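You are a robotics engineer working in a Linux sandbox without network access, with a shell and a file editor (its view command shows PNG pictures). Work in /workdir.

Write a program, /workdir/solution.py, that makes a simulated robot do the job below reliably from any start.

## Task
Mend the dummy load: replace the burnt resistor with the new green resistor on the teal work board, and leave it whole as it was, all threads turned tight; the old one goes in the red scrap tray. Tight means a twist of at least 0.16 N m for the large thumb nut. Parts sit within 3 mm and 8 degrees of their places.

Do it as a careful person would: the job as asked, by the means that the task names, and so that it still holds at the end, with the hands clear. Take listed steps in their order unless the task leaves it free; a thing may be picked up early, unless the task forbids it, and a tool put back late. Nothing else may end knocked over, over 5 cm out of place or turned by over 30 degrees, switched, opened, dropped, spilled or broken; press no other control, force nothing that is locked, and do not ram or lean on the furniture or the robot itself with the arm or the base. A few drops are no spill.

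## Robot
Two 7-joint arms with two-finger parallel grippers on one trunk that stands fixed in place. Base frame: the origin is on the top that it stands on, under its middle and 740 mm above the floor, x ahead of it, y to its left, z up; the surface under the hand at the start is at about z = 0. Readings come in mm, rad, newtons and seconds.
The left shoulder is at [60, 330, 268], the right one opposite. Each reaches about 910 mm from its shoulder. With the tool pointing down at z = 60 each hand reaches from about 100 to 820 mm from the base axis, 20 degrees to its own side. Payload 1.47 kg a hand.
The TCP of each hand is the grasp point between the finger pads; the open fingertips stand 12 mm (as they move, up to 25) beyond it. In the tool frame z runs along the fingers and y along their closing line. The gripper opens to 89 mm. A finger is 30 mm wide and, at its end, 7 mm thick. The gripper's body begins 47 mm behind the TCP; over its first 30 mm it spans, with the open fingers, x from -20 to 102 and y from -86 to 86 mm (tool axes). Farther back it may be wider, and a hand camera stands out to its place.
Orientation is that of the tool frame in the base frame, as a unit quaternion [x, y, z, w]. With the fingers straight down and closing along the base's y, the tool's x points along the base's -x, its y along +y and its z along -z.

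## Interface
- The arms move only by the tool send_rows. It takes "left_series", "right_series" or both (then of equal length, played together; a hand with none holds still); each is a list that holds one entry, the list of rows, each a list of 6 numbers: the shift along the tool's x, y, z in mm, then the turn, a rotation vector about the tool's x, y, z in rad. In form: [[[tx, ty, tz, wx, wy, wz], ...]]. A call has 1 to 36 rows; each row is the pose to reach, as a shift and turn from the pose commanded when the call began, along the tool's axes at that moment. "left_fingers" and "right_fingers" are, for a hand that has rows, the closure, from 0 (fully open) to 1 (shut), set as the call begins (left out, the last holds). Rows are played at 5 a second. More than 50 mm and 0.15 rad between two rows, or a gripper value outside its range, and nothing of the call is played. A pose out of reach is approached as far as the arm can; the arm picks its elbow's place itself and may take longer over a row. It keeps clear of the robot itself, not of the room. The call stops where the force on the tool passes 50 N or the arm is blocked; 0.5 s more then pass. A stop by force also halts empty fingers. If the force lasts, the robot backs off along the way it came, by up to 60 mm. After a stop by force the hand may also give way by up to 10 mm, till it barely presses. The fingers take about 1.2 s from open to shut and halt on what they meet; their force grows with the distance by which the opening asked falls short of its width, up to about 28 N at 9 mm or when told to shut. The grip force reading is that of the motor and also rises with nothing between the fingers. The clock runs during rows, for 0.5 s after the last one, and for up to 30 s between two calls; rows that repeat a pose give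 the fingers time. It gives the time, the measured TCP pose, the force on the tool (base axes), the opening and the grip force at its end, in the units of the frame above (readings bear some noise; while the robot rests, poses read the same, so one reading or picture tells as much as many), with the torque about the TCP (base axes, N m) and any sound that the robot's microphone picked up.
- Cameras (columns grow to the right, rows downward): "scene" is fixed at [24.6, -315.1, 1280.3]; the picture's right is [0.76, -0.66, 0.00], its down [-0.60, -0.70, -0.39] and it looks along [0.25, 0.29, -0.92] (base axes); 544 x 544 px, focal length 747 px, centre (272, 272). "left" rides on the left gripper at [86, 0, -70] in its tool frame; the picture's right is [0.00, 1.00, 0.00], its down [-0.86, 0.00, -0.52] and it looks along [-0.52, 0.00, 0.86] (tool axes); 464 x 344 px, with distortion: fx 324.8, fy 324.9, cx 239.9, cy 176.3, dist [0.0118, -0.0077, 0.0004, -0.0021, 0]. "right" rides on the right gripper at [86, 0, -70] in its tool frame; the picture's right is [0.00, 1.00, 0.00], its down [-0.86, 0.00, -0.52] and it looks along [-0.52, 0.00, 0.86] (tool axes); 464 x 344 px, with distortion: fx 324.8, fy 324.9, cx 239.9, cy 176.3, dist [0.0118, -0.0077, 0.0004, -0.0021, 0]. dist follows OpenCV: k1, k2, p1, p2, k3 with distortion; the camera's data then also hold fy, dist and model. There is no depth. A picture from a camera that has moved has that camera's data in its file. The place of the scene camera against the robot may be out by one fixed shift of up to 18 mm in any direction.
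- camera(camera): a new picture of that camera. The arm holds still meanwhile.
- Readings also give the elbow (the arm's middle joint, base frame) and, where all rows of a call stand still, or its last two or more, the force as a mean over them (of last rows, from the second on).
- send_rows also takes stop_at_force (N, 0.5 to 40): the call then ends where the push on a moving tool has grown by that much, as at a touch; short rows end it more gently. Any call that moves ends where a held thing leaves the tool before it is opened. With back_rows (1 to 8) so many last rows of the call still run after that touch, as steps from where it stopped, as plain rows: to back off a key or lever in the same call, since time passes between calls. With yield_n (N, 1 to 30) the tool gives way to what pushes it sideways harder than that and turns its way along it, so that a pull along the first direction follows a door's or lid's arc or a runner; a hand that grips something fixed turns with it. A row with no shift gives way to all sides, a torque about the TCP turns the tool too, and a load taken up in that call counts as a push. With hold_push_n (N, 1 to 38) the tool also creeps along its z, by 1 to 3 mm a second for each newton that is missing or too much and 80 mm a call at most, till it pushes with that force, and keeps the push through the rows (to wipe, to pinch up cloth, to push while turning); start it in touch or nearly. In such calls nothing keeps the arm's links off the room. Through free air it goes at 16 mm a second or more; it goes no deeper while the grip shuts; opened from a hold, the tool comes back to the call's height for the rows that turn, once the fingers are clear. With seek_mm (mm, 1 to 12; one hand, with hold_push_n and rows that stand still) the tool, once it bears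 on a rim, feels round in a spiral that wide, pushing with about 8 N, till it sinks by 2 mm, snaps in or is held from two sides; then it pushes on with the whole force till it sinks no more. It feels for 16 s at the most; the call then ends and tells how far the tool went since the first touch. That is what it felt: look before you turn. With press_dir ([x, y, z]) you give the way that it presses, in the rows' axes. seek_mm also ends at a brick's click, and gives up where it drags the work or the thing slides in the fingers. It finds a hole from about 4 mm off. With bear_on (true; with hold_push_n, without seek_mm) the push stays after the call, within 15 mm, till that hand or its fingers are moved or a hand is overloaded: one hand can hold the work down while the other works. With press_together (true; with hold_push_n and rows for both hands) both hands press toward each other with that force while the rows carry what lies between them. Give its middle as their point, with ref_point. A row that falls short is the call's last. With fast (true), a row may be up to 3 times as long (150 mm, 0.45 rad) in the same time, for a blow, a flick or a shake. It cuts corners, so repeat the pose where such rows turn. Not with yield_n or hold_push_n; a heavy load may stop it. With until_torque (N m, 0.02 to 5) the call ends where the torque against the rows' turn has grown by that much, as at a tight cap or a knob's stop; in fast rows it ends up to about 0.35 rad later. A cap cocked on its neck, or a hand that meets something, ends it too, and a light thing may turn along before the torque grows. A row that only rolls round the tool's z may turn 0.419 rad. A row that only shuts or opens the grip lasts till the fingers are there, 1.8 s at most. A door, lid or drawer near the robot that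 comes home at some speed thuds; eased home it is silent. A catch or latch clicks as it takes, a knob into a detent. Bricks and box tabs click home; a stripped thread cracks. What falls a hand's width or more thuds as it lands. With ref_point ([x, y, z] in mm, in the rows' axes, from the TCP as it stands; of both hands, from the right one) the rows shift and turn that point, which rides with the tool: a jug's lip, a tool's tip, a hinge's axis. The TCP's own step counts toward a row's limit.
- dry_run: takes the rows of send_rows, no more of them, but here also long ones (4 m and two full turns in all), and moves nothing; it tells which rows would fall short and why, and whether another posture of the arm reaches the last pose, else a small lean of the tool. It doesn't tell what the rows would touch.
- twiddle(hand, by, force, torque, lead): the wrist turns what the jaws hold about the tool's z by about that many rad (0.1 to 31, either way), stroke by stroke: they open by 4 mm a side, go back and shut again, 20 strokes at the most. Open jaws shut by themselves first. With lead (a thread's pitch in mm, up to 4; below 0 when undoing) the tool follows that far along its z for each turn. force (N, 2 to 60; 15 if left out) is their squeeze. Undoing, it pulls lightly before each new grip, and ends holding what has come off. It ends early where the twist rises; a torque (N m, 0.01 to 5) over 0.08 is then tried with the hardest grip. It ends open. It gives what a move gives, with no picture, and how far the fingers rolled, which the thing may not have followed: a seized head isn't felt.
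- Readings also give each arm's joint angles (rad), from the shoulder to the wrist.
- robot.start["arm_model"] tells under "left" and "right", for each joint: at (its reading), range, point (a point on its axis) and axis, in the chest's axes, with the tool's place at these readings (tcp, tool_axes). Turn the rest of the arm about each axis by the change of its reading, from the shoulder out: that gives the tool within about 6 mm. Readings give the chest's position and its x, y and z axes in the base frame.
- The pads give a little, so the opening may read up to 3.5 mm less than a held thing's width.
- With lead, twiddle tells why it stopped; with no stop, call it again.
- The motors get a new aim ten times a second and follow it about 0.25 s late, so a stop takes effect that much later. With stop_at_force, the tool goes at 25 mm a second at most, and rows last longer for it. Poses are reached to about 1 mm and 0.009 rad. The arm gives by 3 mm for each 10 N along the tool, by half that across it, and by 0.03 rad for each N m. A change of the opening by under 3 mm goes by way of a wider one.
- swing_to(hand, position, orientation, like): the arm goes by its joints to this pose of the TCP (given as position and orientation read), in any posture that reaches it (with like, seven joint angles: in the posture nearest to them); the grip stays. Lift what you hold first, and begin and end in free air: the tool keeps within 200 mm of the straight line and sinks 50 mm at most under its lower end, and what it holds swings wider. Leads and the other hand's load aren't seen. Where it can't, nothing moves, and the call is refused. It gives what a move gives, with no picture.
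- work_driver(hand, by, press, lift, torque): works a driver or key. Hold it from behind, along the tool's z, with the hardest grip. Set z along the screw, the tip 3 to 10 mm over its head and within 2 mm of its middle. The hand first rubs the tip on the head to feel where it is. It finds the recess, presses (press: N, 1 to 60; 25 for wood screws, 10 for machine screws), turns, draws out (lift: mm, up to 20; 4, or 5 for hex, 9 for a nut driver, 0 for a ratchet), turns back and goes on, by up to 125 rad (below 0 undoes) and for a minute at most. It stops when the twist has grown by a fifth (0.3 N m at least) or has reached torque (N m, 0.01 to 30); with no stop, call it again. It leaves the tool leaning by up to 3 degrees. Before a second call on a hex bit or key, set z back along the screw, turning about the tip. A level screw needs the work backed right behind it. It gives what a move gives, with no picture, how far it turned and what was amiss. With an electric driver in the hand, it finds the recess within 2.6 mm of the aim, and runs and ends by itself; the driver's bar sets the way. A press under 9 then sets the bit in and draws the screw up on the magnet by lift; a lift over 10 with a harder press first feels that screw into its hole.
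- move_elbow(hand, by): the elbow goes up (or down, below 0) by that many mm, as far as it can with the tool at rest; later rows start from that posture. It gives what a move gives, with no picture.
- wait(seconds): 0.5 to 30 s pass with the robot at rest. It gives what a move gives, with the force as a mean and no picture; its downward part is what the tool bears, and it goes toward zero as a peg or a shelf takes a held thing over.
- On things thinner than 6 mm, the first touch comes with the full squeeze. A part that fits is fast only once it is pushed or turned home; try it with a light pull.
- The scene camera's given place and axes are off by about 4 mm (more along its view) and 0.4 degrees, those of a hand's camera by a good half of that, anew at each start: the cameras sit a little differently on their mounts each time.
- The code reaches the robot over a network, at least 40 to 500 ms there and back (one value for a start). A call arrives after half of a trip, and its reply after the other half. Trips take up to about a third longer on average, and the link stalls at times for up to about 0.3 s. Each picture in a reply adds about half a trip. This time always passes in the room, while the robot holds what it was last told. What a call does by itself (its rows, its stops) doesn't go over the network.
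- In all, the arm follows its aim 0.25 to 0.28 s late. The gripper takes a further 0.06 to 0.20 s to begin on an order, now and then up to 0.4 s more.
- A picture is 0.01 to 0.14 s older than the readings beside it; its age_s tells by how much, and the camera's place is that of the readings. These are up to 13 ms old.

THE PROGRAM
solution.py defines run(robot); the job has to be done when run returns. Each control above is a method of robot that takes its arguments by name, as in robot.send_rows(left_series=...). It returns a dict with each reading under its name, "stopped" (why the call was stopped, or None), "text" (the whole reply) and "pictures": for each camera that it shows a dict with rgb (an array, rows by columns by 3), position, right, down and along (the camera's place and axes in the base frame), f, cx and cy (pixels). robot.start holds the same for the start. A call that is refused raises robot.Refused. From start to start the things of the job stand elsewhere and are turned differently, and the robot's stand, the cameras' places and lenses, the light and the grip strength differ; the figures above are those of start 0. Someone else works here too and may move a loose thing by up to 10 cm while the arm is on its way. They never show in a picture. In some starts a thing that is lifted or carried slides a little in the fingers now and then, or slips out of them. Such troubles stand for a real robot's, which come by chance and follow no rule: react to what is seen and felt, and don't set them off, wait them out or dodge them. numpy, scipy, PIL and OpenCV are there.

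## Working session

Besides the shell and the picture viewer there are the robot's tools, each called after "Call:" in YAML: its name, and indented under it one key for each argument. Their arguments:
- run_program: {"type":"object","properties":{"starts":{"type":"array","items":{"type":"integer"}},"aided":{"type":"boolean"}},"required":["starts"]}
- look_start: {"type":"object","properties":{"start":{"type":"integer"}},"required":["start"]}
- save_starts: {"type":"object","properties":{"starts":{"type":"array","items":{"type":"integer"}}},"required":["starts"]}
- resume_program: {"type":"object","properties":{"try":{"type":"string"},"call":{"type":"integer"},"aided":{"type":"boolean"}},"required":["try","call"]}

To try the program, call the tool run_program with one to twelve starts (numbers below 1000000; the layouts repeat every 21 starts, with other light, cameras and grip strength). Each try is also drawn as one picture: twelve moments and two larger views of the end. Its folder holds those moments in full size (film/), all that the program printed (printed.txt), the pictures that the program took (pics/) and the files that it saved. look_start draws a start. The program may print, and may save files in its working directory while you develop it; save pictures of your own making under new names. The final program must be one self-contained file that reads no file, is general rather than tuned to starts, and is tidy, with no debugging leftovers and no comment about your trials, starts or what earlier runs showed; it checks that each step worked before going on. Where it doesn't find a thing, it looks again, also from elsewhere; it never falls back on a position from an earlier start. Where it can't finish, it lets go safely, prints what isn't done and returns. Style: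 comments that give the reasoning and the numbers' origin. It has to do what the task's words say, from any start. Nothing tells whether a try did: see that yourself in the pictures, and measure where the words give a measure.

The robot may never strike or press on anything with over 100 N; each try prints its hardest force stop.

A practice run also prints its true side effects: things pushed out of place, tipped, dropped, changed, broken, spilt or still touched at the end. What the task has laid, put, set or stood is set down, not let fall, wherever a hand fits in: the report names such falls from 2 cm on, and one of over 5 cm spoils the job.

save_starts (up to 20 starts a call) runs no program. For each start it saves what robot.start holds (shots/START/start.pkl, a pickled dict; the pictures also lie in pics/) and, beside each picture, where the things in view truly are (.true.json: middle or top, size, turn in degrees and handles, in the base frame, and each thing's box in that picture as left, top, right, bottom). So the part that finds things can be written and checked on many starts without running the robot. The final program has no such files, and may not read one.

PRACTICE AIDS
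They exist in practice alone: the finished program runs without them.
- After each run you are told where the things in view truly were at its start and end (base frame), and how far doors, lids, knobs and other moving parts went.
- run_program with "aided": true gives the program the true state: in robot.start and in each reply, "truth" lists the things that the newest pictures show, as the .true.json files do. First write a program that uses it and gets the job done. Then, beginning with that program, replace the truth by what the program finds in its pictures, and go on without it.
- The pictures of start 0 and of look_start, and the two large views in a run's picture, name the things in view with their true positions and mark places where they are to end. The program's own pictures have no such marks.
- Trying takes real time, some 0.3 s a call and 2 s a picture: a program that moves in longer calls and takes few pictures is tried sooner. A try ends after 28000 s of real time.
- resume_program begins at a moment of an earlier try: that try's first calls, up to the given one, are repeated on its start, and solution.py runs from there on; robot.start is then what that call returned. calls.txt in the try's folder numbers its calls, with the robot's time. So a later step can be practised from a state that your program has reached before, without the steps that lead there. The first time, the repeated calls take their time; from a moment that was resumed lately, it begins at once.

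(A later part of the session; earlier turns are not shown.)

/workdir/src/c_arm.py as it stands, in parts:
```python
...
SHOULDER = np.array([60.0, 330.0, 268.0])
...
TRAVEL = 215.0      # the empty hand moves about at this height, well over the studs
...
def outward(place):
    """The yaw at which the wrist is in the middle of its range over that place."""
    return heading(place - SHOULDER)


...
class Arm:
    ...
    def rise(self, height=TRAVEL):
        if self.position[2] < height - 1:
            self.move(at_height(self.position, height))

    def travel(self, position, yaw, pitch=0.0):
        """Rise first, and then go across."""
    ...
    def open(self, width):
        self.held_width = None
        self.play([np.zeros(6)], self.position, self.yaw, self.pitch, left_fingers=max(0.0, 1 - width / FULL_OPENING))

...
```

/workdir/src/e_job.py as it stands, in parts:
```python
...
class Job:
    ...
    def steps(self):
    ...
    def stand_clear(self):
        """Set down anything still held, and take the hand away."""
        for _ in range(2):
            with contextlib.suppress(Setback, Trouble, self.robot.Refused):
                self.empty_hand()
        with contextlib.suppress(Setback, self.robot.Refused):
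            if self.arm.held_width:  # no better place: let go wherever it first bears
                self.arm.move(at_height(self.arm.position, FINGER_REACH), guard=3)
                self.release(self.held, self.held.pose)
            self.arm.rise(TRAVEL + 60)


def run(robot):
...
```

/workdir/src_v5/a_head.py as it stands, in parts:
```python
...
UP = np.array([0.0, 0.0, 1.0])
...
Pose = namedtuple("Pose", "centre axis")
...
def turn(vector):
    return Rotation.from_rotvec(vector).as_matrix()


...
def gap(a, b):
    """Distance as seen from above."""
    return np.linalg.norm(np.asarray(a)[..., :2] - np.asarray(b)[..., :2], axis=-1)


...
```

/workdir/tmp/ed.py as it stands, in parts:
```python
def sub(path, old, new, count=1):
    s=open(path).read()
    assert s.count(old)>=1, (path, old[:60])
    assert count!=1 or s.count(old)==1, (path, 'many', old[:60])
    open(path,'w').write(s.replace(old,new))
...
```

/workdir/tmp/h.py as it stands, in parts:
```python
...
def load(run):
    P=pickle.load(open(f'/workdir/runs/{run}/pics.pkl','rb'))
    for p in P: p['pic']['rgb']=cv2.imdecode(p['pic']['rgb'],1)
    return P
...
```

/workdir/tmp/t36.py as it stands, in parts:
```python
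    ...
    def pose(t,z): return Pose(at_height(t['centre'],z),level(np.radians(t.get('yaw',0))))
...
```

View /workdir/runs/032_start79/film.png

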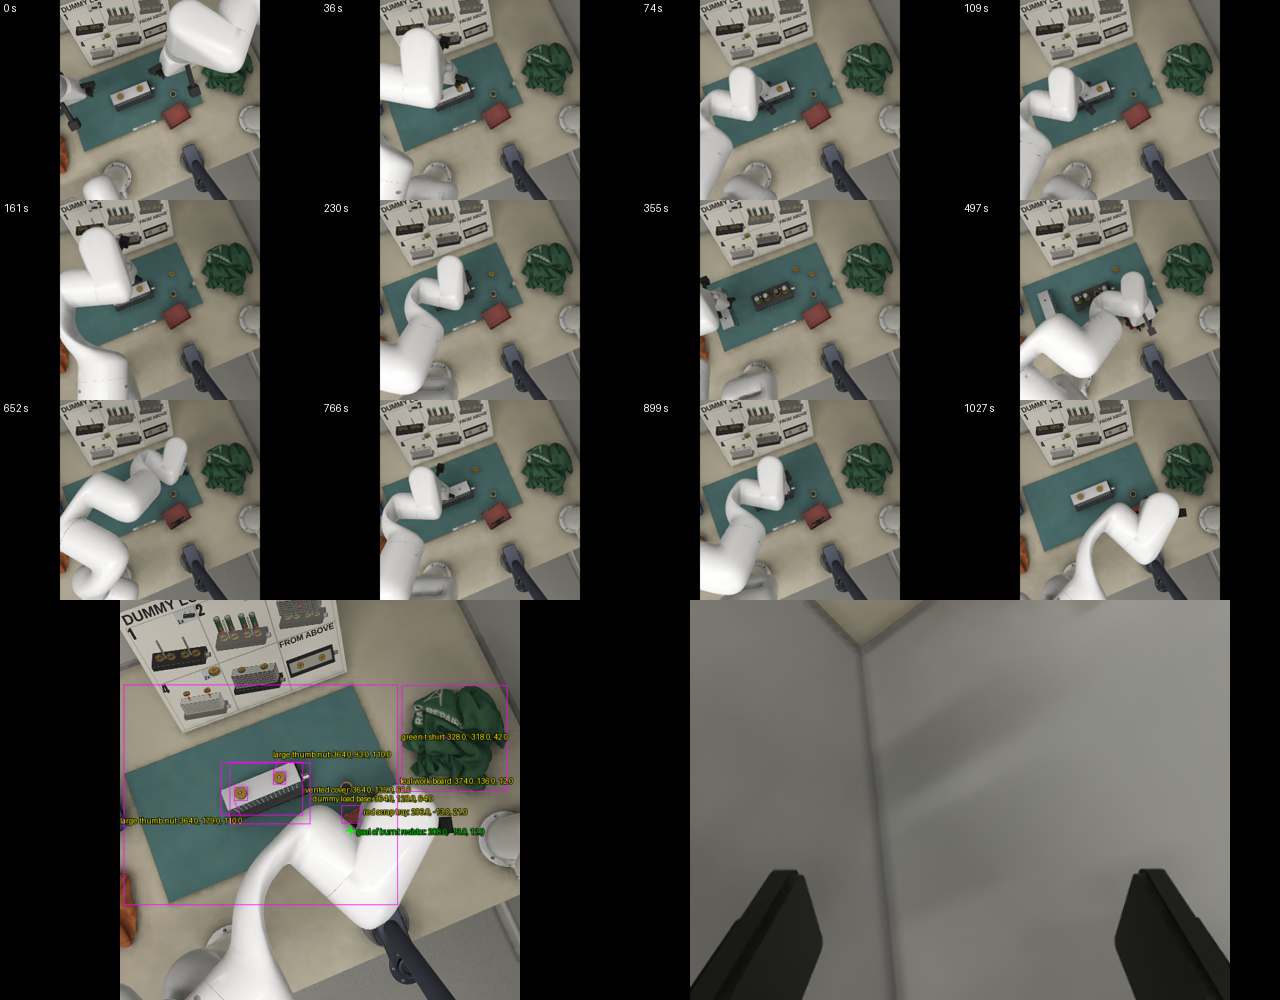

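View /workdir/runs/032_start44/film.png

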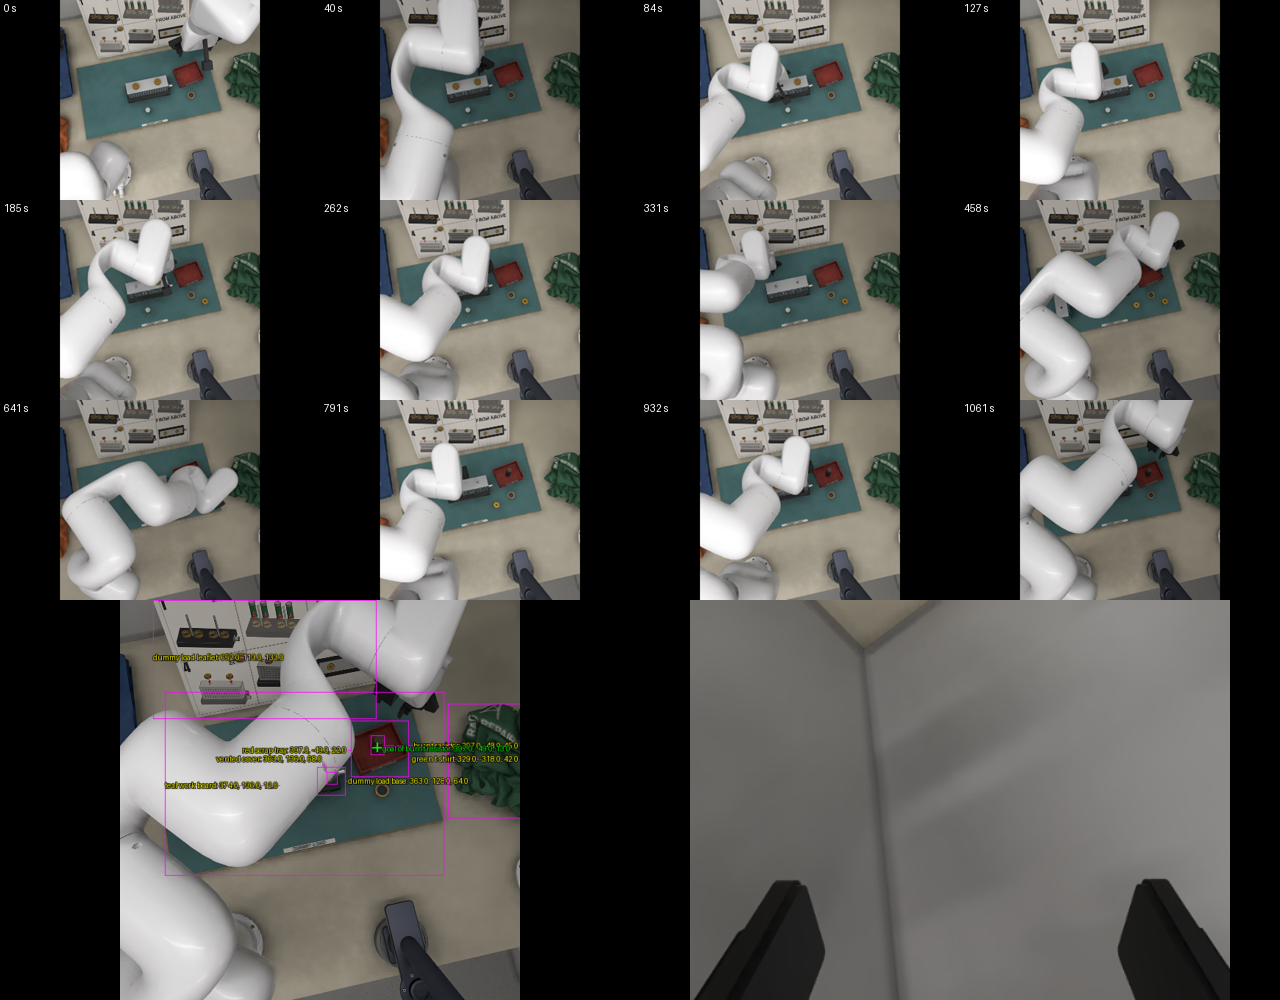

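```bash
cd /workdir && cat src/x_torque.py src/x_loose.py; cat tmp/ed.py; grep -n "==\|!!" runs/032_start79/log.txt | cut -c1-150 | sed -n 8,30p; grep -n "==\|!!" runs/032_start59/log.txt | cut -c1-150 | sed -n 6,40p
```

```text
def practice(robot):
    job = Job(robot); arm = job.arm
    def nut(c):
        T = robot.r.camera(camera='left')['truth']
        return min([t for t in T if t['name'] == 'large thumb nut'], key=lambda t: gap(t['centre'], c))['yaw']
    def tz(n=3): return [robot.wait(seconds=0.5)['left_wrist_torque'][2] for _ in range(n)]
    c = at_height([364.3, 29.0], NUT_HOME)
    arm.open(47); arm.travel(at_height(c, TRAVEL), outward(c)); arm.move(c + 18 * UP, guard=6)
    print('nut', nut(c), 'zero', tz(6))
    # the twist against the hand's angle, over more than one flat
    arm.shut(); print('shut', arm.held_width, tz())
    for k in range(24):
        arm.roll(-0.05)
        first = arm.reading['left_wrist_torque'][2]
        print('hand %.0f' % np.degrees(arm.yaw), first, tz(2), 'w', arm.reading['left_width'], nut(c) if k % 2 else '', arm.reading.get('sound') or '')
    arm.open(36); print('open', nut(c))
    arm.open(47); arm.rise()

def practice(robot):
    job = Job(robot); arm = job.arm
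    def show(tag):
        r = arm.reading; print(tag, np.array(r['left_position']), np.array(r['left_wrist_force']), r['left_wrist_torque'][2], r['left_width'], (r['stopped'] or '')[:20])
    def truth():
        robot.camera(camera='left'); print('   nut', [(t['centre'], t.get('tilt'), t.get('yaw')) for t in SPY.truth if 'nut' in t['name'] or 'base' in t['name']][::2])
    show('start'); truth()
    arm.held_width = arm.reading['left_width']
    start = arm.position
    for h in (1, 2, 3, 2, 3, 4, 6):
        arm.move(start + h * UP); show('up %g' % h)
        arm.reading = robot.wait(seconds=0.5); show('   wait')
        if h > 2: truth()
        arm.move(start); show('back')
    truth()
def sub(path, old, new, count=1):
    s=open(path).read()
    assert s.count(old)>=1, (path, old[:60])
    assert count!=1 or s.count(old)==1, (path, 'many', old[:60])
    open(path,'w').write(s.replace(old,new))
def between(path, start, end, new):
    s=open(path).read(); a=s.index(start); b=s.index(end,a) if end else len(s)
    open(path,'w').write(s[:a]+new+s[b:])
A,B,C,D,J=['/workdir/src/'+f for f in 'a_head.py b_vision.py c_arm.py d_bench.py e_job.py'.split()]
198:== t308 pick_up cover
206:  !! lay_down Setback('it slipped out of the fingers')
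226:== t338 reach_for cover
229:== t342 pick_up cover
244:== t364 lay_down cover
258:== t382 reach_for burnt resistor
261:== t385 pick_up burnt resistor
290:  !! put_in_tray Setback('it is not in the tray')
328:  !! reach_for Setback('the fingers could not get round it')
329:  !! reach_for Setback('the fingers could not get round it')
330:  !! pick_up Setback('the fingers could not get round it')
345:== t500 reach_for burnt resistor
348:== t503 pick_up burnt resistor
377:== t540 put_in_tray burnt resistor
395:== t562 reach_for new resistor
398:== t566 pick_up new resistor
413:== t585 insert new resistor
433:== t607 reach_for cover
436:== t611 pick_up cover
451:== t632 insert cover
471:== t655 reach_for first nut
474:== t658 pick_up first nut
487:== t673 insert first nut
178:== t302 lay_down second nut
196:== t322 reach_for cover
199:== t326 pick_up cover
214:== t348 lay_down cover
228:== t368 reach_for burnt resistor
231:== t371 pick_up burnt resistor
257:== t401 put_in_tray burnt resistor
275:== t422 reach_for new resistor
278:== t426 pick_up new resistor
291:== t443 insert new resistor
311:== t465 reach_for cover
314:== t469 pick_up cover
323:  !! measure_grip Setback('it sits askew in the fingers')
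324:  !! insert Setback('it sits askew in the fingers')
338:== t505 lay_down cover
356:== t523 reach_for cover
359:== t527 pick_up cover
363:  !! insert Setback('it slipped out of the fingers')
380:== t550 reach_for cover
383:== t554 pick_up cover
398:== t577 insert cover
418:== t601 reach_for first nut
421:== t605 pick_up first nut
434:== t620 insert first nut
499:== t742 screw_on first nut
514:== t764 reach_for second nut
517:== t768 pick_up second nut
529:== t780 insert second nut
588:== t901 screw_on second nut
```

```bash
cd /workdir && sed -n 261,378p runs/032_start79/log.txt | cut -c1-260; echo; sed -n 312,326p runs/032_start59/log.txt | cut -c1-220
```

```text
== t385 pick_up burnt resistor
#229 t386.8 send_rows {} p [365.2 112.4 214.8] yaw -90 q3 -0.1 q7 -0.9 F [ 0.5 -0.1 -1.1] Tz -0.03 w 19.7 
#230 t387.8 send_rows {} p [365.1 112.3 214.5] yaw -90 q3 -0.1 q7 -0.9 F [-0.8  0.9 -0.2] Tz -0.04 w 19.7 
#231 t389.4 send_rows {} p [284.  112.5 214.9] yaw -90 q3 0.0 q7 -0.8 F [-0.2  0.7 -0.8] Tz -0.02 w 19.7 
#232 t391.0 send_rows {} p [282.3 112.  151.3] yaw -90 q3 0.0 q7 -0.8 F [-0.4  0.  -0.8] Tz -0.01 w 19.7 
#233 t393.0 send_rows {} p [204.7 -13.7 148.6] yaw -90 q3 0.3 q7 -0.5 F [-0.3  0.2 -1.2] Tz 0.01 w 19.7 
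#234 t394.2 send_rows {} p [205.3 -13.5 150.4] yaw -82 q3 0.3 q7 -0.3 F [-0.5 -0.1 -1. ] Tz 0.0 w 19.7 
#236 t395.9 send_rows {} p [204.2 -13.4 214.5] yaw -82 q3 0.3 q7 -0.3 F [ 0.4  0.4 -1.2] Tz -0.01 w 19.7 
PIC 29 take_out_burnt>put_in_tray>find>confirm
  cand scrap tray [('1.22/0.62', [207.2, -12.8, 35.0], [-0.17, 0.99, 0.0]), ('1.22/0.61', [207.1, -12.8, 35.0], [0.17, -0.99, 0.0])] err [-0.8  0.2  1. ] tilt 10
#238 t397.7 send_rows {} p [203.8 -12.7 150. ] yaw -82 q3 0.3 q7 -0.3 F [ 0.5  1.2 -0.1] Tz 0.02 w 19.7 
#239 t398.7 send_rows {} p [203.6 -13.7 150. ] yaw -80 q3 0.3 q7 -0.3 F [ 0.  -0.6  0.1] Tz 0.05 w 19.7 
#240 t399.7 send_rows {} p [207.  -11.9 149.8] yaw -80 q3 0.3 q7 -0.3 F [-0.3 -0.5 -1. ] Tz -0.04 w 19.7 
#241 t401.5 send_rows {'stop_at_force': 4} p [205.6 -11.8 123.9] yaw -80 q3 0.3 q7 -0.3 F [-0.9 -0.2 -0.4] Tz 0.01 w 19.7 
PIC 30 take_out_burnt>put_in_tray>stays
  cand scrap tray [('1.06/0.46', [207.2, -12.4, 35.0], [0.18, -0.98, 0.0]), ('1.02/0.41', [208.0, -17.1, 35.0], [-0.18, 0.98, 0.0])] err [-0.8  0.6  1. ] tilt 10
#243 t403.9 send_rows {'stop_at_force': 4} p [205.9 -13.5  87.6] yaw -80 q3 0.3 q7 -0.3 F [-0.3  0.1 -0.9] Tz -0.03 w 19.7 
#244 t405.6 send_rows {'stop_at_force': 3} p [206.8 -13.   78.3] yaw -80 q3 0.3 q7 -0.3 F [0.2 0.4 0.9] Tz -0.01 w 19.7 ["stopped in row 5 (left hand): the force on the tool changed by as much as was asked; the commanded pose now lies on the row's line, as far
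#245 t406.8 send_rows {'left_fingers': 0.62} p [206.8 -12.9  78.2] yaw -80 q3 0.3 q7 -0.3 F [ 0.  -0.9 -0.1] Tz 0.03 w 33.2 
#247 t408.6 send_rows {} p [207.6 -12.4 215.1] yaw -80 q3 0.3 q7 -0.3 F [ 0.4  0.6 -0.7] Tz 0.03 w 33.2 
#248 t409.6 send_rows {} p [208.7 -12.6 214.6] yaw -80 q3 0.3 q7 -0.3 F [0.2 0.9 0.8] Tz -0.01 w 33.2 
PIC 31 take_out_burnt>put_in_tray>find>confirm
  cand scrap tray [('1.10/0.57', [207.2, -12.7, 35.0], [-0.17, 0.99, 0.0]), ('1.10/0.57', [207.1, -12.7, 35.0], [0.17, -0.99, 0.0])] err [-0.8  0.3  1. ] tilt 10
#251 t411.1 send_rows {} p [208.4 -12.6 215.5] yaw -65 q3 0.3 q7 -0.1 F [ 0.5 -0.5 -0.3] Tz -0.03 w 33.2 
PIC 32 take_out_burnt>put_in_tray>find>confirm
  cand burnt resistor [('0.78/0.58', [179.8, -18.5, 35.6], [-0.96, 0.14, -0.25]), ('0.78/0.58', [179.8, -18.5, 35.6], [0.96, -0.14, 0.25]), ('0.97/0.41', [178.3, 175.6, 32.0], [0.0, 0.0, 1.0])] err [-0.2 -0.5  2.6] tilt 67
#254 t416.5 send_rows {} p [179.9 -18.4 215. ] yaw 172 q3 0.1 q7 -2.1 F [0.3 0.9 0. ] Tz -0.01 w 33.2 
PIC 33 take_out_burnt>put_in_tray>find>confirm
  cand burnt resistor [('0.72/0.72', [177.5, -18.4, 37.1], [-0.86, -0.04, 0.5]), ('0.89/0.34', [180.5, -20.0, 22.3], [-0.99, -0.11, 0.0]), ('0.89/0.34', [180.5, -20.0, 22.3], [0.99, 0.11, 0.0])] err [-2.5 -0.4  4.1] tilt 67
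  !! put_in_tray Setback('it is not in the tray')
#256 t422.6 send_rows {} p [360.  129.9 329.2] yaw -34 q3 0.1 q7 -0.0 F [-0.1 -0.6  0.1] Tz 0.0 w 33.2 
#257 t423.5 swing_to {'hand': 'left'} p [359.9 130.1 327.9] yaw -34 q3 0.0 q7 -0.0 F [0.5 0.3 0.5] Tz 0.02 w 33.2 
#259 t426.2 send_rows {} p [176.3 -17.4 213.6] yaw 3 q3 0.6 q7 1.1 F [-0.3  0.1 -0.6] Tz 0.0 w 33.2 
PIC 34 take_out_burnt>find>confirm
  cand burnt resistor [('0.79/0.70', [181.3, -18.2, 37.1], [0.86, 0.05, -0.5]), ('0.79/0.70', [181.3, -18.2, 37.1], [-0.86, -0.05, 0.5]), ('1.01/0.46', [178.1, -19.1, 22.3], [1.0, 0.08, 0.0])] err [ 1.3 -0.2  4.1] tilt 67
#262 t428.3 send_rows {'left_fingers': np.float64(0.54)} p [176.5 -17.4 213.7] yaw 3 q3 0.6 q7 1.1 F [-0.5 -0.4  0.4] Tz 0.0 w 40.4 
#263 t429.3 send_rows {} p [166.5 -18.7 214.7] yaw 3 q3 0.6 q7 1.1 F [ 0.5 -0.4 -0.4] Tz -0.01 w 40.4 
#264 t434.8 send_rows {'stop_at_force': 6} p [165.1 -19.5  97.7] yaw 3 q3 0.7 q7 1.2 F [-0.1  0.6  0. ] Tz -0.04 w 40.4 
PIC 35 take_out_burnt>pick_up>reach_for>stays
  cand burnt resistor [('0.70/0.68', [165.5, -17.4, 16.1], [0.95, 0.06, -0.31]), ('0.82/0.55', [179.8, -17.8, 34.5], [0.77, 0.06, -0.63]), ('0.82/0.55', [186.0, -17.8, 40.5], [-0.47, -0.06, 0.88])] err [-14.5   0.6 -16.9] tilt 67
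#267 t437.9 send_rows {} p [163.5 -20.8 216.1] yaw 3 q3 0.6 q7 1.1 F [ 0.2 -0.5 -0.9] Tz 0.02 w 40.4 
#268 t441.1 send_rows {} p [166.  -18.6 215.2] yaw -86 q3 0.3 q7 -0.4 F [0.6 0.  0. ] Tz 0.03 w 40.4 
#269 t444.2 send_rows {} p [165.8 -17.8 215.7] yaw -176 q3 0.1 q7 -1.8 F [-0.1 -0.2 -0.4] Tz -0.03 w 40.4 
PIC 36 take_out_burnt>pick_up>reach_for>find>confirm
  cand burnt resistor [('0.72/0.80', [176.7, -18.5, 37.1], [-0.86, -0.06, 0.5]), ('0.70/0.65', [180.6, -19.1, 24.1], [-0.87, -0.04, 0.5]), ('0.66/0.49', [164.9, -19.5, 32.4], [0.5, 0.03, 0.87])] err [-3.3 -0.5  4.1] tilt 67
#272 t446.1 send_rows {'left_fingers': np.float64(0.54)} p [165.7 -17.8 215.7] yaw -176 q3 0.1 q7 -1.8 F [ 0.2 -0.1 -0.2] Tz -0.01 w 40.4 
#273 t447.1 send_rows {} p [161.9 -19.6 215.4] yaw -176 q3 0.1 q7 -1.8 F [-0.2 -0.2  0.7] Tz 0.01 w 40.4 
#274 t452.6 send_rows {'stop_at_force': 6} p [163.  -19.1  99.5] yaw -176 q3 0.2 q7 -1.8 F [-0.4  0.7  0.1] Tz -0.02 w 40.4 
PIC 37 take_out_burnt>pick_up>reach_for>stays
  cand burnt resistor [('0.79/0.58', [178.8, -18.6, 37.1], [0.86, 0.05, -0.5]), ('1.01/0.26', [230.5, -57.1, 22.3], [1.0, 0.01, 0.0]), ('1.01/0.26', [230.5, -57.1, 22.3], [-1.0, -0.01, 0.0])] err [-1.2 -0.6  4.1] tilt 67
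#276 t455.9 send_rows {'stop_at_force': 6} p [165.3 -20.3  63.8] yaw -176 q3 0.2 q7 -1.8 F [-0.7  0.3  0.1] Tz -0.01 w 40.4 
PIC 38 take_out_burnt>pick_up>reach_for>stays
  cand burnt resistor [('0.80/0.57', [174.2, -18.3, 37.1], [-0.86, -0.07, 0.5]), ('0.80/0.57', [174.2, -18.3, 37.1], [-0.86, -0.07, 0.5]), ('0.80/0.47', [176.3, -19.0, 37.1], [0.86, 0.04, -0.5])] err [-5.8 -0.3  4.1] tilt 67
#281 t459.6 send_rows {} p [164.4 -20.  213.5] yaw -176 q3 0.1 q7 -1.8 F [-0.2  0.5  0. ] Tz 0.01 w 40.4 
#282 t460.5 send_rows {} p [174.8 -17.5 214.8] yaw -175 q3 0.1 q7 -1.8 F [-0.5 -0.3 -0.3] Tz 0.0 w 40.4 
PIC 39 take_out_burnt>pick_up>reach_for>find>confirm
  cand burnt resistor [('0.72/0.81', [177.1, -18.3, 37.1], [-0.86, -0.06, 0.5]), ('0.72/0.81', [177.1, -18.4, 37.1], [0.86, 0.06, -0.5]), ('0.88/0.34', [180.2, -18.8, 22.3], [-1.0, -0.09, 0.0])] err [-2.9 -0.3  4.1] tilt 67
#285 t462.5 send_rows {'left_fingers': np.float64(0.54)} p [174.7 -17.5 214.8] yaw -175 q3 0.1 q7 -1.8 F [0.1 0.4 0.8] Tz -0.02 w 40.4 
#286 t465.7 send_rows {} p [168.5 -18.5 215.1] yaw -86 q3 0.4 q7 -0.2 F [ 0.5  0.3 -0.3] Tz 0.01 w 40.4 
#287 t469.0 send_rows {} p [162.2 -18.6 215.3] yaw 3 q3 0.3 q7 0.8 F [ 0.  -0.1 -0.2] Tz 0.02 w 40.4 
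#288 t474.5 send_rows {'stop_at_force': 6} p [162.2 -20.5  96.8] yaw 4 q3 0.3 q7 0.7 F [-0.6  0.5  0.1] Tz 0.01 w 40.4 
PIC 40 take_out_burnt>pick_up>reach_for>stays
  cand burnt resistor [('0.78/0.60', [182.1, -18.1, 38.4], [0.9, 0.05, -0.42]), ('0.79/0.42', [180.0, -18.2, 37.1], [0.86, 0.06, -0.5])] err [ 2.1 -0.1  5.4] tilt 67
#292 t476.9 send_rows {} p [161.5 -17.5 213.6] yaw 4 q3 0.3 q7 0.8 F [0.1 0.2 0.6] Tz 0.0 w 40.4 
#293 t478.5 send_rows {} p [180.9 -17.2 214.9] yaw 3 q3 0.4 q7 1.2 F [-0.3 -0.8 -0.6] Tz 0.01 w 40.4 
PIC 41 take_out_burnt>pick_up>reach_for>find>confirm
  cand burnt resistor [('0.83/0.84', [182.4, -18.0, 38.4], [0.9, 0.05, -0.42]), ('0.85/0.64', [181.1, -18.1, 37.1], [-0.86, -0.05, 0.5]), ('0.83/0.65', [184.7, -17.7, 45.4], [-0.5, -0.02, 0.87])] err [2.4 0.  5.4] tilt 67
  !! reach_for Setback('the fingers could not get round it')
  !! reach_for Setback('the fingers could not get round it')
  !! pick_up Setback('the fingers could not get round it')
#295 t481.9 send_rows {} p [358.9 130.9 329.3] yaw -34 q3 -0.1 q7 0.0 F [-0.2  0.3  0.2] Tz 0.01 w 40.4 
#296 t482.8 swing_to {'hand': 'left'} p [359.8 130.3 328. ] yaw -34 q3 0.0 q7 -0.0 F [ 0.1  0.5 -0.8] Tz -0.01 w 40.4 
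#298 t487.7 send_rows {} p [180.9 -17.9 215.3] yaw -176 q3 0.0 q7 -1.9 F [-0.2  0.6  0. ] Tz -0.03 w 40.4 
PIC 42 take_out_burnt>find>confirm
  cand burnt resistor [('0.71/0.96', [178.7, -18.3, 38.4], [0.9, 0.05, -0.42]), ('0.71/0.73', [177.4, -17.9, 37.1], [-0.86, -0.07, 0.5]), ('0.69/0.59', [176.6, -19.0, 32.4], [0.5, 0.06, 0.87])] err [-1.3 -0.3  5.4] tilt 67
#301 t490.1 send_rows {'left_fingers': np.float64(0.54)} p [181.1 -17.8 215.4] yaw -176 q3 0.0 q7 -1.9 F [-0.2  0.   0.1] Tz 0.02 w 40.4 
#302 t491.7 send_rows {} p [163.9 -19.6 215.4] yaw -177 q3 -0.2 q7 -2.2 F [-0.4 -0.3  0.5] Tz -0.04 w 40.4 
#303 t497.2 send_rows {'stop_at_force': 6} p [163.6 -20.3  96.9] yaw -177 q3 -0.1 q7 -2.4 F [0.1 0.2 0.3] Tz 0.04 w 40.4 
PIC 43 take_out_burnt>pick_up>reach_for>stays
  cand burnt resistor [('0.71/0.80', [179.5, -18.4, 38.4], [0.9, 0.06, -0.42])] err [-0.5 -0.4  5.4] tilt 67
#305 t499.7 send_rows {'stop_at_force': 6} p [163.6 -19.9  67.9] yaw -177 q3 -0.1 q7 -2.5 F [ 0.2  0.6 -0.5] Tz -0.03 w 40.4 
PIC 44 take_out_burnt>pick_up>reach_for>stays
  cand burnt resistor [('0.72/0.91', [179.3, -18.4, 38.4], [0.9, 0.06, -0.42])] err [-0.7 -0.4  5.4] tilt 67
  grasp burnt resistor [179.3 -18.4  38.4] [0.9, 0.06, -0.42] off [-15.   -0.9  27.8] yaw -177 pitch 30 w 19 False err [-0.7 -0.4  5.4] tilt 67
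== t500 reach_for burnt resistor
#307 t501.5 send_rows {'left_fingers': 1.0} p [163.5 -19.9  68.1] yaw -177 q3 -0.1 q7 -2.5 F [ 0.8 -0.7  0. ] Tz 0.0 w 19.6 
#308 t503.3 send_rows {'stop_at_force': 15} p [164.8 -20.1  91.9] yaw -177 q3 -0.1 q7 -2.4 F [ 0.6  0.  -1.6] Tz -0.02 w 19.6 
== t503 pick_up burnt resistor
#309 t505.3 send_rows {} p [165.  -19.3 213.7] yaw -177 q3 -0.1 q7 -2.3 F [ 0.2  0.4 -1. ] Tz 0.02 w 19.6 
#310 t506.3 send_rows {} p [164.5 -20.3 214.6] yaw -177 q3 -0.1 q7 -2.3 F [ 0.3  0.3 -0.9] Tz 0.01 w 18.9 
#311 t509.7 send_rows {} p [164.4 -19.9 215.4] yaw -80 q3 0.4 q7 -0.2 F [ 0.4  0.2 -0.1] Tz 0.0 w 18.9 
#312 t511.3 send_rows {} p [164.2 -20.6 150.4] yaw -81 q3 0.4 q7 -0.2 F [-0.3 -0.3 -1.1] Tz -0.01 w 18.9 
#313 t512.7 send_rows {} p [208.6 -13.4 152.8] yaw -80 q3 0.4 q7 -0.3 F [ 0.8 -0.2 -1.2] Tz 0.01 w 18.9 
#315 t514.4 send_rows {} p [207.  -13.1 214.9] yaw -80 q3 0.3 q7 -0.3 F [0.4 0.1 0.4] Tz 0.02 w 18.9 
PIC 45 take_out_burnt>put_in_tray>find>confirm
  cand scrap tray [('1.21/0.55', [206.5, -12.2, 35.0], [0.17, -0.99, 0.0]), ('1.21/0.54', [206.5, -12.2, 35.0], [-0.17, 0.99, 0.0])] err [-1.5  0.8  1. ] tilt 10
#317 t516.1 send_rows {} p [208.2 -12.6 151.2] yaw -80 q3 0.4 q7 -0.3 F [-0.3  0.1 -0.2] Tz 0.02 w 18.9 
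#318 t517.1 send_rows {} p [207.3 -12.3 151.4] yaw -80 q3 0.4 q7 -0.3 F [ 0.3 -0.4  0.7] Tz -0.06 w 18.9 
#319 t520.7 send_rows {'stop_at_force': 4} p [212.9 -42.   86.1] yaw -80 q3 0.4 q7 -0.2 F [ 1.1 -0.6 -0.2] Tz 0.02 w 18.9 
PIC 46 take_out_burnt>put_in_tray>stays
  cand scrap tray [('0.75/0.24', [206.9, -11.2, 35.0], [0.19, -0.98, 0.0]), ('0.62/0.18', [211.0, -35.7, 35.0], [0.98, 0.22, 0.0])] err [-1.1  1.8  1. ] tilt 10
#321 t523.1 send_rows {'stop_at_force': 4} p [211.2 -38.9  52.6] yaw -80 q3 0.4 q7 -0.2 F [-0.5 -0.2  0.1] Tz 0.03 w 18.9 
#322 t524.4 send_rows {'stop_at_force': 3} p [212.1 -40.7  48.5] yaw -80 q3 0.4 q7 -0.1 F [-0.3 -0.2 -0.4] Tz -0.03 w 18.9 ["stopped in row 3 (left hand): the force on the tool changed by as much as was asked; the commanded pose now lies on the row's line, as 
#323 t525.6 send_rows {'left_fingers': 0.62} p [211.2 -40.2  48.6] yaw -80 q3 0.4 q7 -0.1 F [-0.5 -0.9  0.2] Tz 0.02 w 33.4 
#325 t527.5 send_rows {} p [212.1 -40.6 216.7] yaw -80 q3 0.4 q7 -0.3 F [ 0.   0.  -0.5] Tz 0.01 w 33.4 
#326 t528.7 send_rows {} p [207.2 -13.2 215.1] yaw -80 q3 0.4 q7 -0.3 F [ 0.4 -1.   0.2] Tz 0.03 w 33.4 
PIC 47 take_out_burnt>put_in_tray>find>confirm
  cand scrap tray [('1.08/0.57', [206.3, -12.5, 35.0], [-0.18, 0.98, 0.0]), ('1.08/0.55', [206.2, -12.5, 35.0], [0.18, -0.98, 0.0])] err [-0.7  0.5  1. ] tilt 10
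PIC 48 take_out_burnt>put_in_tray>find>confirm
  cand burnt resistor [('1.03/0.64', [179.2, -13.5, 22.3], [-0.15, 0.99, 0.0]), ('1.03/0.64', [179.2, -13.5, 22.3], [0.15, -0.99, 0.0]), ('1.03/0.64', [179.2, -13.5, 22.3], [-0.15, 0.99, 0.0])] err [ 1.2 -0.5  5.3] tilt 89
#331 t534.3 send_rows {} p [179.1 -13.6 214.5] yaw 8 q3 0.6 q7 1.1 F [0.  0.6 0. ] Tz 0.01 w 33.4 
PIC 49 take_out_burnt>put_in_tray>find>confirm
  cand burnt resistor [('0.69/0.42', [183.2, -9.0, 37.1], [0.19, -0.84, 0.5]), ('0.69/0.42', [183.2, -9.0, 37.1], [0.19, -0.84, 0.5])] err [ 5.2  4.  20.1] tilt 89
#334 t540.5 send_rows {} p [178.8 -13.2 214.6] yaw -106 q3 0.3 q7 -0.7 F [-0.5  0.1 -0.4] Tz -0.01 w 33.4 
PIC 50 take_out_burnt>put_in_tray>find>confirm
  cand burnt resistor [('0.81/0.66', [176.3, -13.9, 22.3], [-0.15, 0.99, 0.0]), ('0.81/0.66', [176.3, -13.9, 22.3], [0.15, -0.99, 0.0]), ('0.81/0.65', [176.4, -13.9, 22.3], [0.15, -0.99, -0.0])] err [-1.7 -0.9  5.3] tilt 89
== t540 put_in_tray burnt resistor
#336 t545.9 send_rows {} p [364.  137.  215.9] yaw 0 q3 0.2 q7 0.5 F [-0.3 -0.1  0.3] Tz 0.04 w 33.4 

#272 t467.4 send_rows {'left_fingers': 1.0} p [369.9 236.2  79.9] yaw 0 q3 -0.1 q7 0.3 F [ 0.7 -0.8  0.4] Tz -0.01 w 46.0 
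#273 t469.3 send_rows {'stop_at_force': 15} p [370.6 235.4 104.8] yaw 0 q3 -0.1 q7 0.3 F [-0.4 -0.3 -1.9] Tz 0.05 w 46.0 
== t469 pick_up cover
#274 t470.8 send_rows {} p [369.6 234.2 156.5] yaw 0 q3 -0.0 q7 0.3 F [-0.6  0.4 -2.4] Tz -0.02 w 46.0 
#275 t474.2 send_rows {} p [369.7 233.6 157.5] yaw -90 q3 -0.3 q7 -1.1 F [ 0.2  0.7 -1.4] Tz 0.01 w 46.0 
#276 t475.9 send_rows {} p [443.3 233.9 157.5] yaw -90 q3 -0.4 q7 -1.3 F [ 0.1  0.1 -2.6] Tz 0.0 w 46.0 
#277 t478.3 send_rows {} p [444.2  36.  156. ] yaw -90 q3 -0.2 q7 -0.9 F [ 0.1 -0.7 -2.8] Tz -0.03 w 46.0 
#278 t479.8 send_rows {} p [444.   35.2 214.6] yaw -90 q3 -0.2 q7 -0.9 F [-0.5 -0.3 -2. ] Tz 0.03 w 46.0 
#279 t480.9 send_rows {} p [443.1  36.  222.9] yaw -90 q3 -0.2 q7 -0.9 F [ 1.9  0.6 -2.2] Tz 0.02 w 46.0 
#280 t482.6 send_rows {} p [364.3  35.2 222.7] yaw -90 q3 -0.1 q7 -0.8 F [ 0.3  0.5 -2.1] Tz 0.03 w 46.0 
PIC 39 put_cover_on>insert>measure_grip
  !! measure_grip Setback('it sits askew in the fingers')
  !! insert Setback('it sits askew in the fingers')
  spot cover [371.4 233.5  79. ] [1.0, 0.0, 0.0] yaw 0 pitch 0
#283 t486.1 send_rows {} p [444.8  35.7 222.2] yaw -90 q3 -0.1 q7 -0.9 F [-0.2  1.3 -1.5] Tz -0.01 w 46.0 
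```

```bash
cd /workdir && cat > tmp/t70.py <<'EOF'
# which things were moved while the hand did not hold them?
import glob,pickle,numpy as np,sys,collections
n=0; seen=collections.Counter()
for f in sorted(glob.glob('/workdir/runs/0[123]*_start*/pics.pkl')):
    try: P=pickle.load(open(f,'rb'))
    except Exception as e: continue
    if not P or not P[0].get('truth'): continue
    n+=1
    last={}
    for i,p in enumerate(P):
        for t in p['truth'] or []:
            if 'centre' not in t or t['name'] not in ('dummy load base','red scrap tray','green resistor','teal work board','dummy load leaflet'): continue
            c=np.array(t['centre'],float)
            if t['name'] in last:
                c0,i0=last[t['name']]
                if np.linalg.norm(c-c0)>8 and abs(c[2]-c0[2])<3 and (t['name']!='green resistor' or abs(c[2]-41)<2):
                    print(f.split('/')[3],t['name'],c0,'->',c,'pics',i0,i,'t %.0f-%.0f'%(P[i0]['read']['time_s'],p['read']['time_s']),p['tag'][-50:]); seen[t['name']]+=1
            last[t['name']]=(c,i)
print(n,seen)
EOF
python3 tmp/t70.py | cut -c1-200 | tail -50
```

```text
016_start25 red scrap tray [ 229. -123.   26.] -> [ 240. -126.   27.] pics 485 486 t 3152-3168 practice>scrap_burnt>find>confirm
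016_start28 dummy load leaflet [662.  -4. 133.] -> [674.  -4. 133.] pics 90 91 t 763-775 practice>scrap_burnt>pick_up>reach_for>stays
018_start28 red scrap tray [ 211. -230.  195.] -> [ 238. -212.  196.] pics 31 32 t 429-433 practice>scrap_burnt>put_in_tray>find>confirm
018_start28 red scrap tray [172. 142. 196.] -> [187. 171. 196.] pics 35 36 t 443-447 practice>scrap_burnt>put_in_tray>find>confirm
018_start28 red scrap tray [170.  -5. 196.] -> [184.  24. 195.] pics 38 39 t 453-458 practice>scrap_burnt>put_in_tray>find>confirm
018_start28 red scrap tray [ 345. -162.  339.] -> [ 484. -242.  338.] pics 40 41 t 460-462 practice>scrap_burnt>put_in_tray>find>look_down
018_start28 red scrap tray [ 315. -230.  195.] -> [ 328. -202.  195.] pics 42 43 t 466-470 practice>scrap_burnt>put_in_tray>find>confirm
018_start28 red scrap tray [315.  -8. 196.] -> [330.  20. 195.] pics 45 46 t 477-481 practice>scrap_burnt>put_in_tray>find>confirm
018_start28 red scrap tray [484. 219. 338.] -> [274.  69. 338.] pics 47 48 t 484-486 practice>scrap_burnt>put_in_tray>find>look_down
018_start28 red scrap tray [101.  81. 195.] -> [115. 109. 195.] pics 49 50 t 490-495 practice>scrap_burnt>put_in_tray>find>confirm
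018_start30 red scrap tray [ 232. -176.  197.] -> [ 241. -152.  197.] pics 31 32 t 450-454 practice>scrap_burnt>put_in_tray>find>confirm
018_start30 red scrap tray [344. 188. 338.] -> [345.  39. 338.] pics 34 35 t 460-462 practice>scrap_burnt>put_in_tray>find>look_down
018_start30 red scrap tray [345.  39. 338.] -> [ 344. -111.  338.] pics 35 36 t 462-465 practice>scrap_burnt>put_in_tray>find>look_down
018_start30 red scrap tray [190. -84. 195.] -> [203. -61. 197.] pics 37 38 t 469-473 practice>scrap_burnt>put_in_tray>find>confirm
018_start30 red scrap tray [ 319. -264.  196.] -> [ 331. -241.  196.] pics 40 41 t 481-485 practice>scrap_burnt>put_in_tray>find>confirm
018_start30 red scrap tray [ 331. -241.  196.] -> [ 315. -147.  196.] pics 41 42 t 485-490 practice>scrap_burnt>put_in_tray>find>confirm
018_start30 red scrap tray [ 315. -147.  196.] -> [ 327. -125.  196.] pics 42 43 t 490-494 practice>scrap_burnt>put_in_tray>find>confirm
018_start30 red scrap tray [481.  39. 336.] -> [485. 269. 336.] pics 44 45 t 497-500 practice>scrap_burnt>put_in_tray>find>look_down
018_start30 red scrap tray [485. 269. 336.] -> [274. 121. 336.] pics 45 46 t 500-502 practice>scrap_burnt>put_in_tray>find>look_down
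018_start30 red scrap tray [ 106. -135.  197.] -> [ 118. -114.  197.] pics 48 49 t 510-514 practice>scrap_burnt>put_in_tray>find>confirm
116 Counter({'red scrap tray': 19, 'dummy load leaflet': 1})
```

```bash
cd /workdir && cat > tmp/t71.py <<'EOF'
import glob,pickle,numpy as np,sys,collections,json,os
n=0
for f in sorted(glob.glob('/workdir/runs/0[23]*_start*/pics.pkl')):
    try: P=pickle.load(open(f,'rb'))
    except Exception as e: continue
    if not P or not P[0].get('truth'): continue
    n+=1
    s=f.split('/')[3].split('start')[1]
    js=glob.glob(f'/workdir/shots/{s}/**/*.true.json',recursive=True)
    T0=[t for j in js for t in (lambda d: d if isinstance(d,list) else d.get('things',[]))(json.load(open(j)))]
    for name in ('green resistor','red scrap tray','dummy load base'):
        a=[t['centre'] for t in T0 if t['name']==name and 'centre' in t]
        b=[t['centre'] for p in P[:3] for t in p['truth'] or [] if t['name']==name and 'centre' in t]
        if a and b and np.linalg.norm(np.subtract(a[0],b[0]))>5: print(f.split('/')[3],name,a[0],b[0])
    last={}
    for i,p in enumerate(P):
        for name,z in (('vented cover',44),('large thumb nut',16)):
            cs=[np.array(t['centre'],float) for t in p['truth'] or [] if t['name']==name and 'centre' in t and abs(t['centre'][2]-z)<2]
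            for c in cs:
                old=last.setdefault(name,[])
                if not any(np.linalg.norm(c-o)<8 for o in old):
                    old.append(c)
                    if len(old)>(1 if 'cover' in name else 2) and 'lay_down' not in p['tag']: print('   ',f.split('/')[3],name,c,i,p['tag'][-50:])
print(n)
EOF
ls shots | tr '\n' ' '; python3 tmp/t71.py | cut -c1-160 | tail -50
```

```text
0 1 10 107 11 12 13 14 15 16 17 18 19 2 22 3 4 424243 5 5003 6 7 777777 8 9 99999     020_start53 large thumb nut [ 208. -181.   16.] 68 find>confirm
    020_start53 large thumb nut [429. 279.  16.] 77 find>confirm
    026_start66 vented cover [424. 274.  44.] 35 pick_up>reach_for>stays
    026_start69 large thumb nut [255. -77.  16.] 43 find>confirm
    026_start74 large thumb nut [ 281. -110.   16.] 47 pick_up>reach_for>stays
    027_start70 large thumb nut [445.  30.  16.] 43 find>confirm
    027_start79 large thumb nut [348. -73.  16.] 67 find>confirm
    028_start48 large thumb nut [425. -84.  16.] 55 pick_up>reach_for>stays
    028_start55 large thumb nut [338. -70.  16.] 44 pick_up>reach_for>stays
    028_start55 large thumb nut [257. 151.  16.] 48 find>confirm
    028_start57 vented cover [302. 301.  44.] 35 pick_up>reach_for>stays
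    028_start70 vented cover [379. 126.  44.] 35 pick_up>reach_for>stays
    028_start79 large thumb nut [423. -68.  16.] 66 find>confirm
    028_start79 large thumb nut [444.  34.  16.] 77 find>confirm
    032_start44 vented cover [440. 306.  44.] 47 pick_up>reach_for>stays
    032_start44 large thumb nut [283. 153.  16.] 57 find>confirm
    032_start51 large thumb nut [446. -40.  16.] 65 find>confirm
    032_start63 large thumb nut [ 272. -172.   16.] 54 find>confirm
61
```

```bash
cd /workdir && rm -rf src_v6 && cp -r src src_v6 && cd tmp && cat > e70.py <<'EOF'
from ed import *
sub(J, '''        """Set down anything still held, and take the hand away."""
''', '''        """Set down anything still held, and take the hand away to its own side."""
''')
sub(J, '''            self.arm.rise(TRAVEL + 60)

''', '''            aside = SHOULDER + [250, 100, 60]
            self.arm.rise(aside[2])
            self.arm.travel(aside, outward(aside))

''')
EOF
python3 e70.py && cd .. && cat > src/x_shift.py <<'EOF'


def practice(robot):
    """Drill: at one step the program's idea of where the load stands is put out by some cm."""
    job = Job(robot); bench = job.bench
    at = int(abs(robot.start['left_position'][0]) * 10) % 3
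    at = (1, 2, 7)[at]
    print('shift before step', at)
    for number, (name, step) in enumerate(job.steps()):
        if number == at:
            c = bench.load.pose.centre.copy(); R = turn(0.3 * UP); d = np.array([35.0, -45.0, 0])
            for part in (bench.load, bench.cover, *bench.nuts):
                if gap(part.pose.centre, c) < 50:
                    part.pose = Pose(c + d + R @ (part.pose.centre - c), R @ part.pose.axis)
        step()
    print('all steps done')
    job.stand_clear()
EOF
./build.sh z_dev.py x_shift.py; python3 - <<'EOF'
import pickle
for s in (0,1,2,3,4,5,6,7,8,9,10):
    d=pickle.load(open(f'/workdir/shots/{s}/start.pkl','rb')); print(s,(1,2,7)[int(abs(d['left_position'][0])*10)%3],end='; ')
EOF
```

```text
1773 ../solution.py
0 2; 1 2; 2 7; 3 7; 4 2; 5 2; 6 1; 7 1; 8 7; 9 2; 10 7; 
```

Call:
run_program:
  starts: [6,1,3]
  aided: true

```text
start 6: the program ran to its end; ended at 861 s after 504 calls; force stops 0; side effects: none; picture: runs/033_start6/film.png
truly, at the start (base frame, mm): green resistor middle [328.0, -224.0, 41.0], turned -135.0 degrees; vented cover middle [364.0, 36.0, 68.0], turned -90.0 degrees; large thumb nut middle [364.0, 79.0, 110.0], turned -90.0 degrees; large thumb nut middle [364.0, -7.0, 110.0], turned -90.0 degrees; red scrap tray top [439.0, -169.0, 13.0], turned 90.0 degrees; dummy load base middle [364.0, 28.0, 64.0], turned -90.0 degrees; teal work board middle [374.0, 36.0, 12.0], turned -90.0 degrees; dummy load leaflet middle [663.0, 51.0, 133.0], turned -90.0 degrees; red scrap tray middle [439.0, -169.0, 22.0], turned -90.0 degrees; green t-shirt middle [328.0, -418.0, 42.0], its own corners (two of the hem, then the upper outer ends) [[292.0, -297.0, 2.0], [195.0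, -451.0, 11.0], [265.0, -476.0, 11.0], [342.0, -365.0, 1.0]], the middle of its top edge [277.0, -523.0, 8.0], 12% lying open
truly, at the end (base frame, mm): vented cover middle [364.0, 35.0, 68.0], turned -90.0 degrees; large thumb nut middle [364.0, 79.0, 110.0], turned 10.0 degrees; large thumb nut middle [364.0, -7.0, 110.0], turned 61.0 degrees; burnt resistor middle [440.0, -170.0, 45.0], turned -90.0 degrees; red scrap tray top [439.0, -169.0, 13.0], turned 90.0 degrees; orange t-shirt middle [278.0, 498.0, 51.0], its own corners (two of the hem, then the upper outer ends) [[279.0, 584.0, 1.0], [250.0, 546.0, 2.0], [187.0, 420.0, 1.0], [208.0, 564.0, 1.0]], the middle of its top edge [241.0, 444.0, 77.0], 11% lying open; folded blue t-shirt middle [583.0, 487.0, 29.0], turned -89.0 degrees; folded blue t-shirt middle [588.0, 493.0, 10.0], turned -91.0 degrees
shift before step 1
all steps done
wall 1484 sim 861 pics 70

start 1: the program ran to its end; ended at 985 s after 542 calls; force stops 0; side effects: none; picture: runs/033_start1/film.png
truly, at the start (base frame, mm): green resistor middle [223.0, -65.0, 41.0], turned -83.0 degrees; vented cover middle [364.0, 36.0, 68.0], turned -90.0 degrees; large thumb nut middle [364.0, 79.0, 110.0], turned -90.0 degrees; large thumb nut middle [364.0, -7.0, 110.0], turned -90.0 degrees; red scrap tray top [397.0, -171.0, 13.0], turned -20.0 degrees; red scrap tray middle [397.0, -171.0, 22.0], turned 160.0 degrees; green t-shirt middle [329.0, -418.0, 42.0], its own corners (two of the hem, then the upper outer ends) [[293.0, -297.0, 2.0], [195.0, -451.0, 11.0], [265.0, -476.0, 11.0], [343.0, -364.0, 1.0]], the middle of its top edge [277.0, -523.0, 8.0], 12% lying open; dummy load base middle [364.0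, 28.0, 64.0], turned -90.0 degrees; teal work board middle [374.0, 36.0, 12.0], turned -90.0 degrees; dummy load leaflet middle [664.0, 28.0, 133.0], turned -91.0 degrees
truly, at the end (base frame, mm): vented cover middle [362.0, 37.0, 68.0], turned -91.0 degrees; large thumb nut middle [363.0, 79.0, 110.0], turned 99.0 degrees; large thumb nut middle [361.0, -7.0, 110.0], turned -62.0 degrees; burnt resistor middle [396.0, -170.0, 45.0], turned -20.0 degrees; red scrap tray top [397.0, -171.0, 13.0], turned -20.0 degrees; orange t-shirt middle [278.0, 498.0, 51.0], its own corners (two of the hem, then the upper outer ends) [[279.0, 584.0, 1.0], [250.0, 546.0, 2.0], [187.0, 420.0, 1.0], [207.0, 564.0, 1.0]], the middle of its top edge [241.0, 444.0, 77.0], 11% lying open; folded blue t-shirt middle [582.0, 487.0, 29.0], turned -89.0 degrees; folded blue t-shirt middle [588.0, 494.0, 10.0], turned -91.0 degrees
shift before step 2
The second nut: it slipped out of the fingers. Trying again.
all steps done
wall 1671 sim 985 pics 79

start 3: the program ran to its end; ended at 889 s after 534 calls; force stops 0; side effects: none; picture: runs/033_start3/film.png
truly, at the start (base frame, mm): green resistor middle [404.0, 270.0, 41.0], turned -74.0 degrees; vented cover middle [364.0, 136.0, 68.0], turned -90.0 degrees; large thumb nut middle [364.0, 179.0, 110.0], turned -90.0 degrees; large thumb nut middle [364.0, 93.0, 110.0], turned -90.0 degrees; red scrap tray top [401.0, -61.0, 13.0], turned -33.0 degrees; red scrap tray middle [401.0, -61.0, 22.0], turned 147.0 degrees; dummy load leaflet middle [654.0, 118.0, 133.0], turned -92.0 degrees; dummy load base middle [364.0, 128.0, 64.0], turned -90.0 degrees; teal work board middle [374.0, 136.0, 12.0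], turned -90.0 degrees; orange t-shirt middle [278.0, 598.0, 51.0], its own corners (two of the hem, then the upper outer ends) [[279.0, 684.0, 1.0], [250.0, 646.0, 2.0], [187.0, 520.0, 1.0], [208.0, 664.0, 1.0]], the middle of its top edge [241.0, 544.0, 77.0], 11% lying open; folded blue t-shirt middle [583.0, 587.0, 29.0], turned -89.0 degrees; green t-shirt middle [328.0, -318.0, 42.0], its own corners (two of the hem, then the upper outer ends) [[292.0, -197.0, 2.0], [195.0, -351.0, 11.0], [265.0, -376.0, 11.0], [342.0, -265.0, 1.0]], the middle of its top edge [277.0, -423.0, 8.0], 12% lying open; folded blue t-shirt middle [588.0, 593.0, 10.0], turned -91.0 degrees
truly, at the end (base frame, mm): vented cover middle [363.0, 136.0, 68.0], turned -91.0 degrees; large thumb nut middle [363.0, 179.0, 110.0], turned 74.0 degrees; large thumb nut middle [362.0, 93.0, 110.0], turned 39.0 degrees; burnt resistor middle [402.0, -61.0, 45.0], turned -33.0 degrees; red scrap tray top [401.0, -61.0, 13.0], turned -33.0 degrees; orange t-shirt middle [278.0, 598.0, 51.0], its own corners (two of the hem, then the upper outer ends) [[279.0, 684.0, 1.0], [250.0, 646.0, 2.0], [187.0, 520.0, 1.0], [208.0, 664.0, 1.0]], the middle of its top edge [241.0, 544.0, 77.0], 11% lying open; dummy load base middle [363.0, 128.0, 64.0], turned -91.0 degrees; folded blue t-shirt middle [583.0, 587.0, 29.0], turned -89.0 degrees; teal work board middle [374.0, 136.0, 12.0], turned -90.0 degrees
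shift before step 7
The first nut: it would not go home. Trying again.
all steps done
wall 1595 sim 889 pics 71
```

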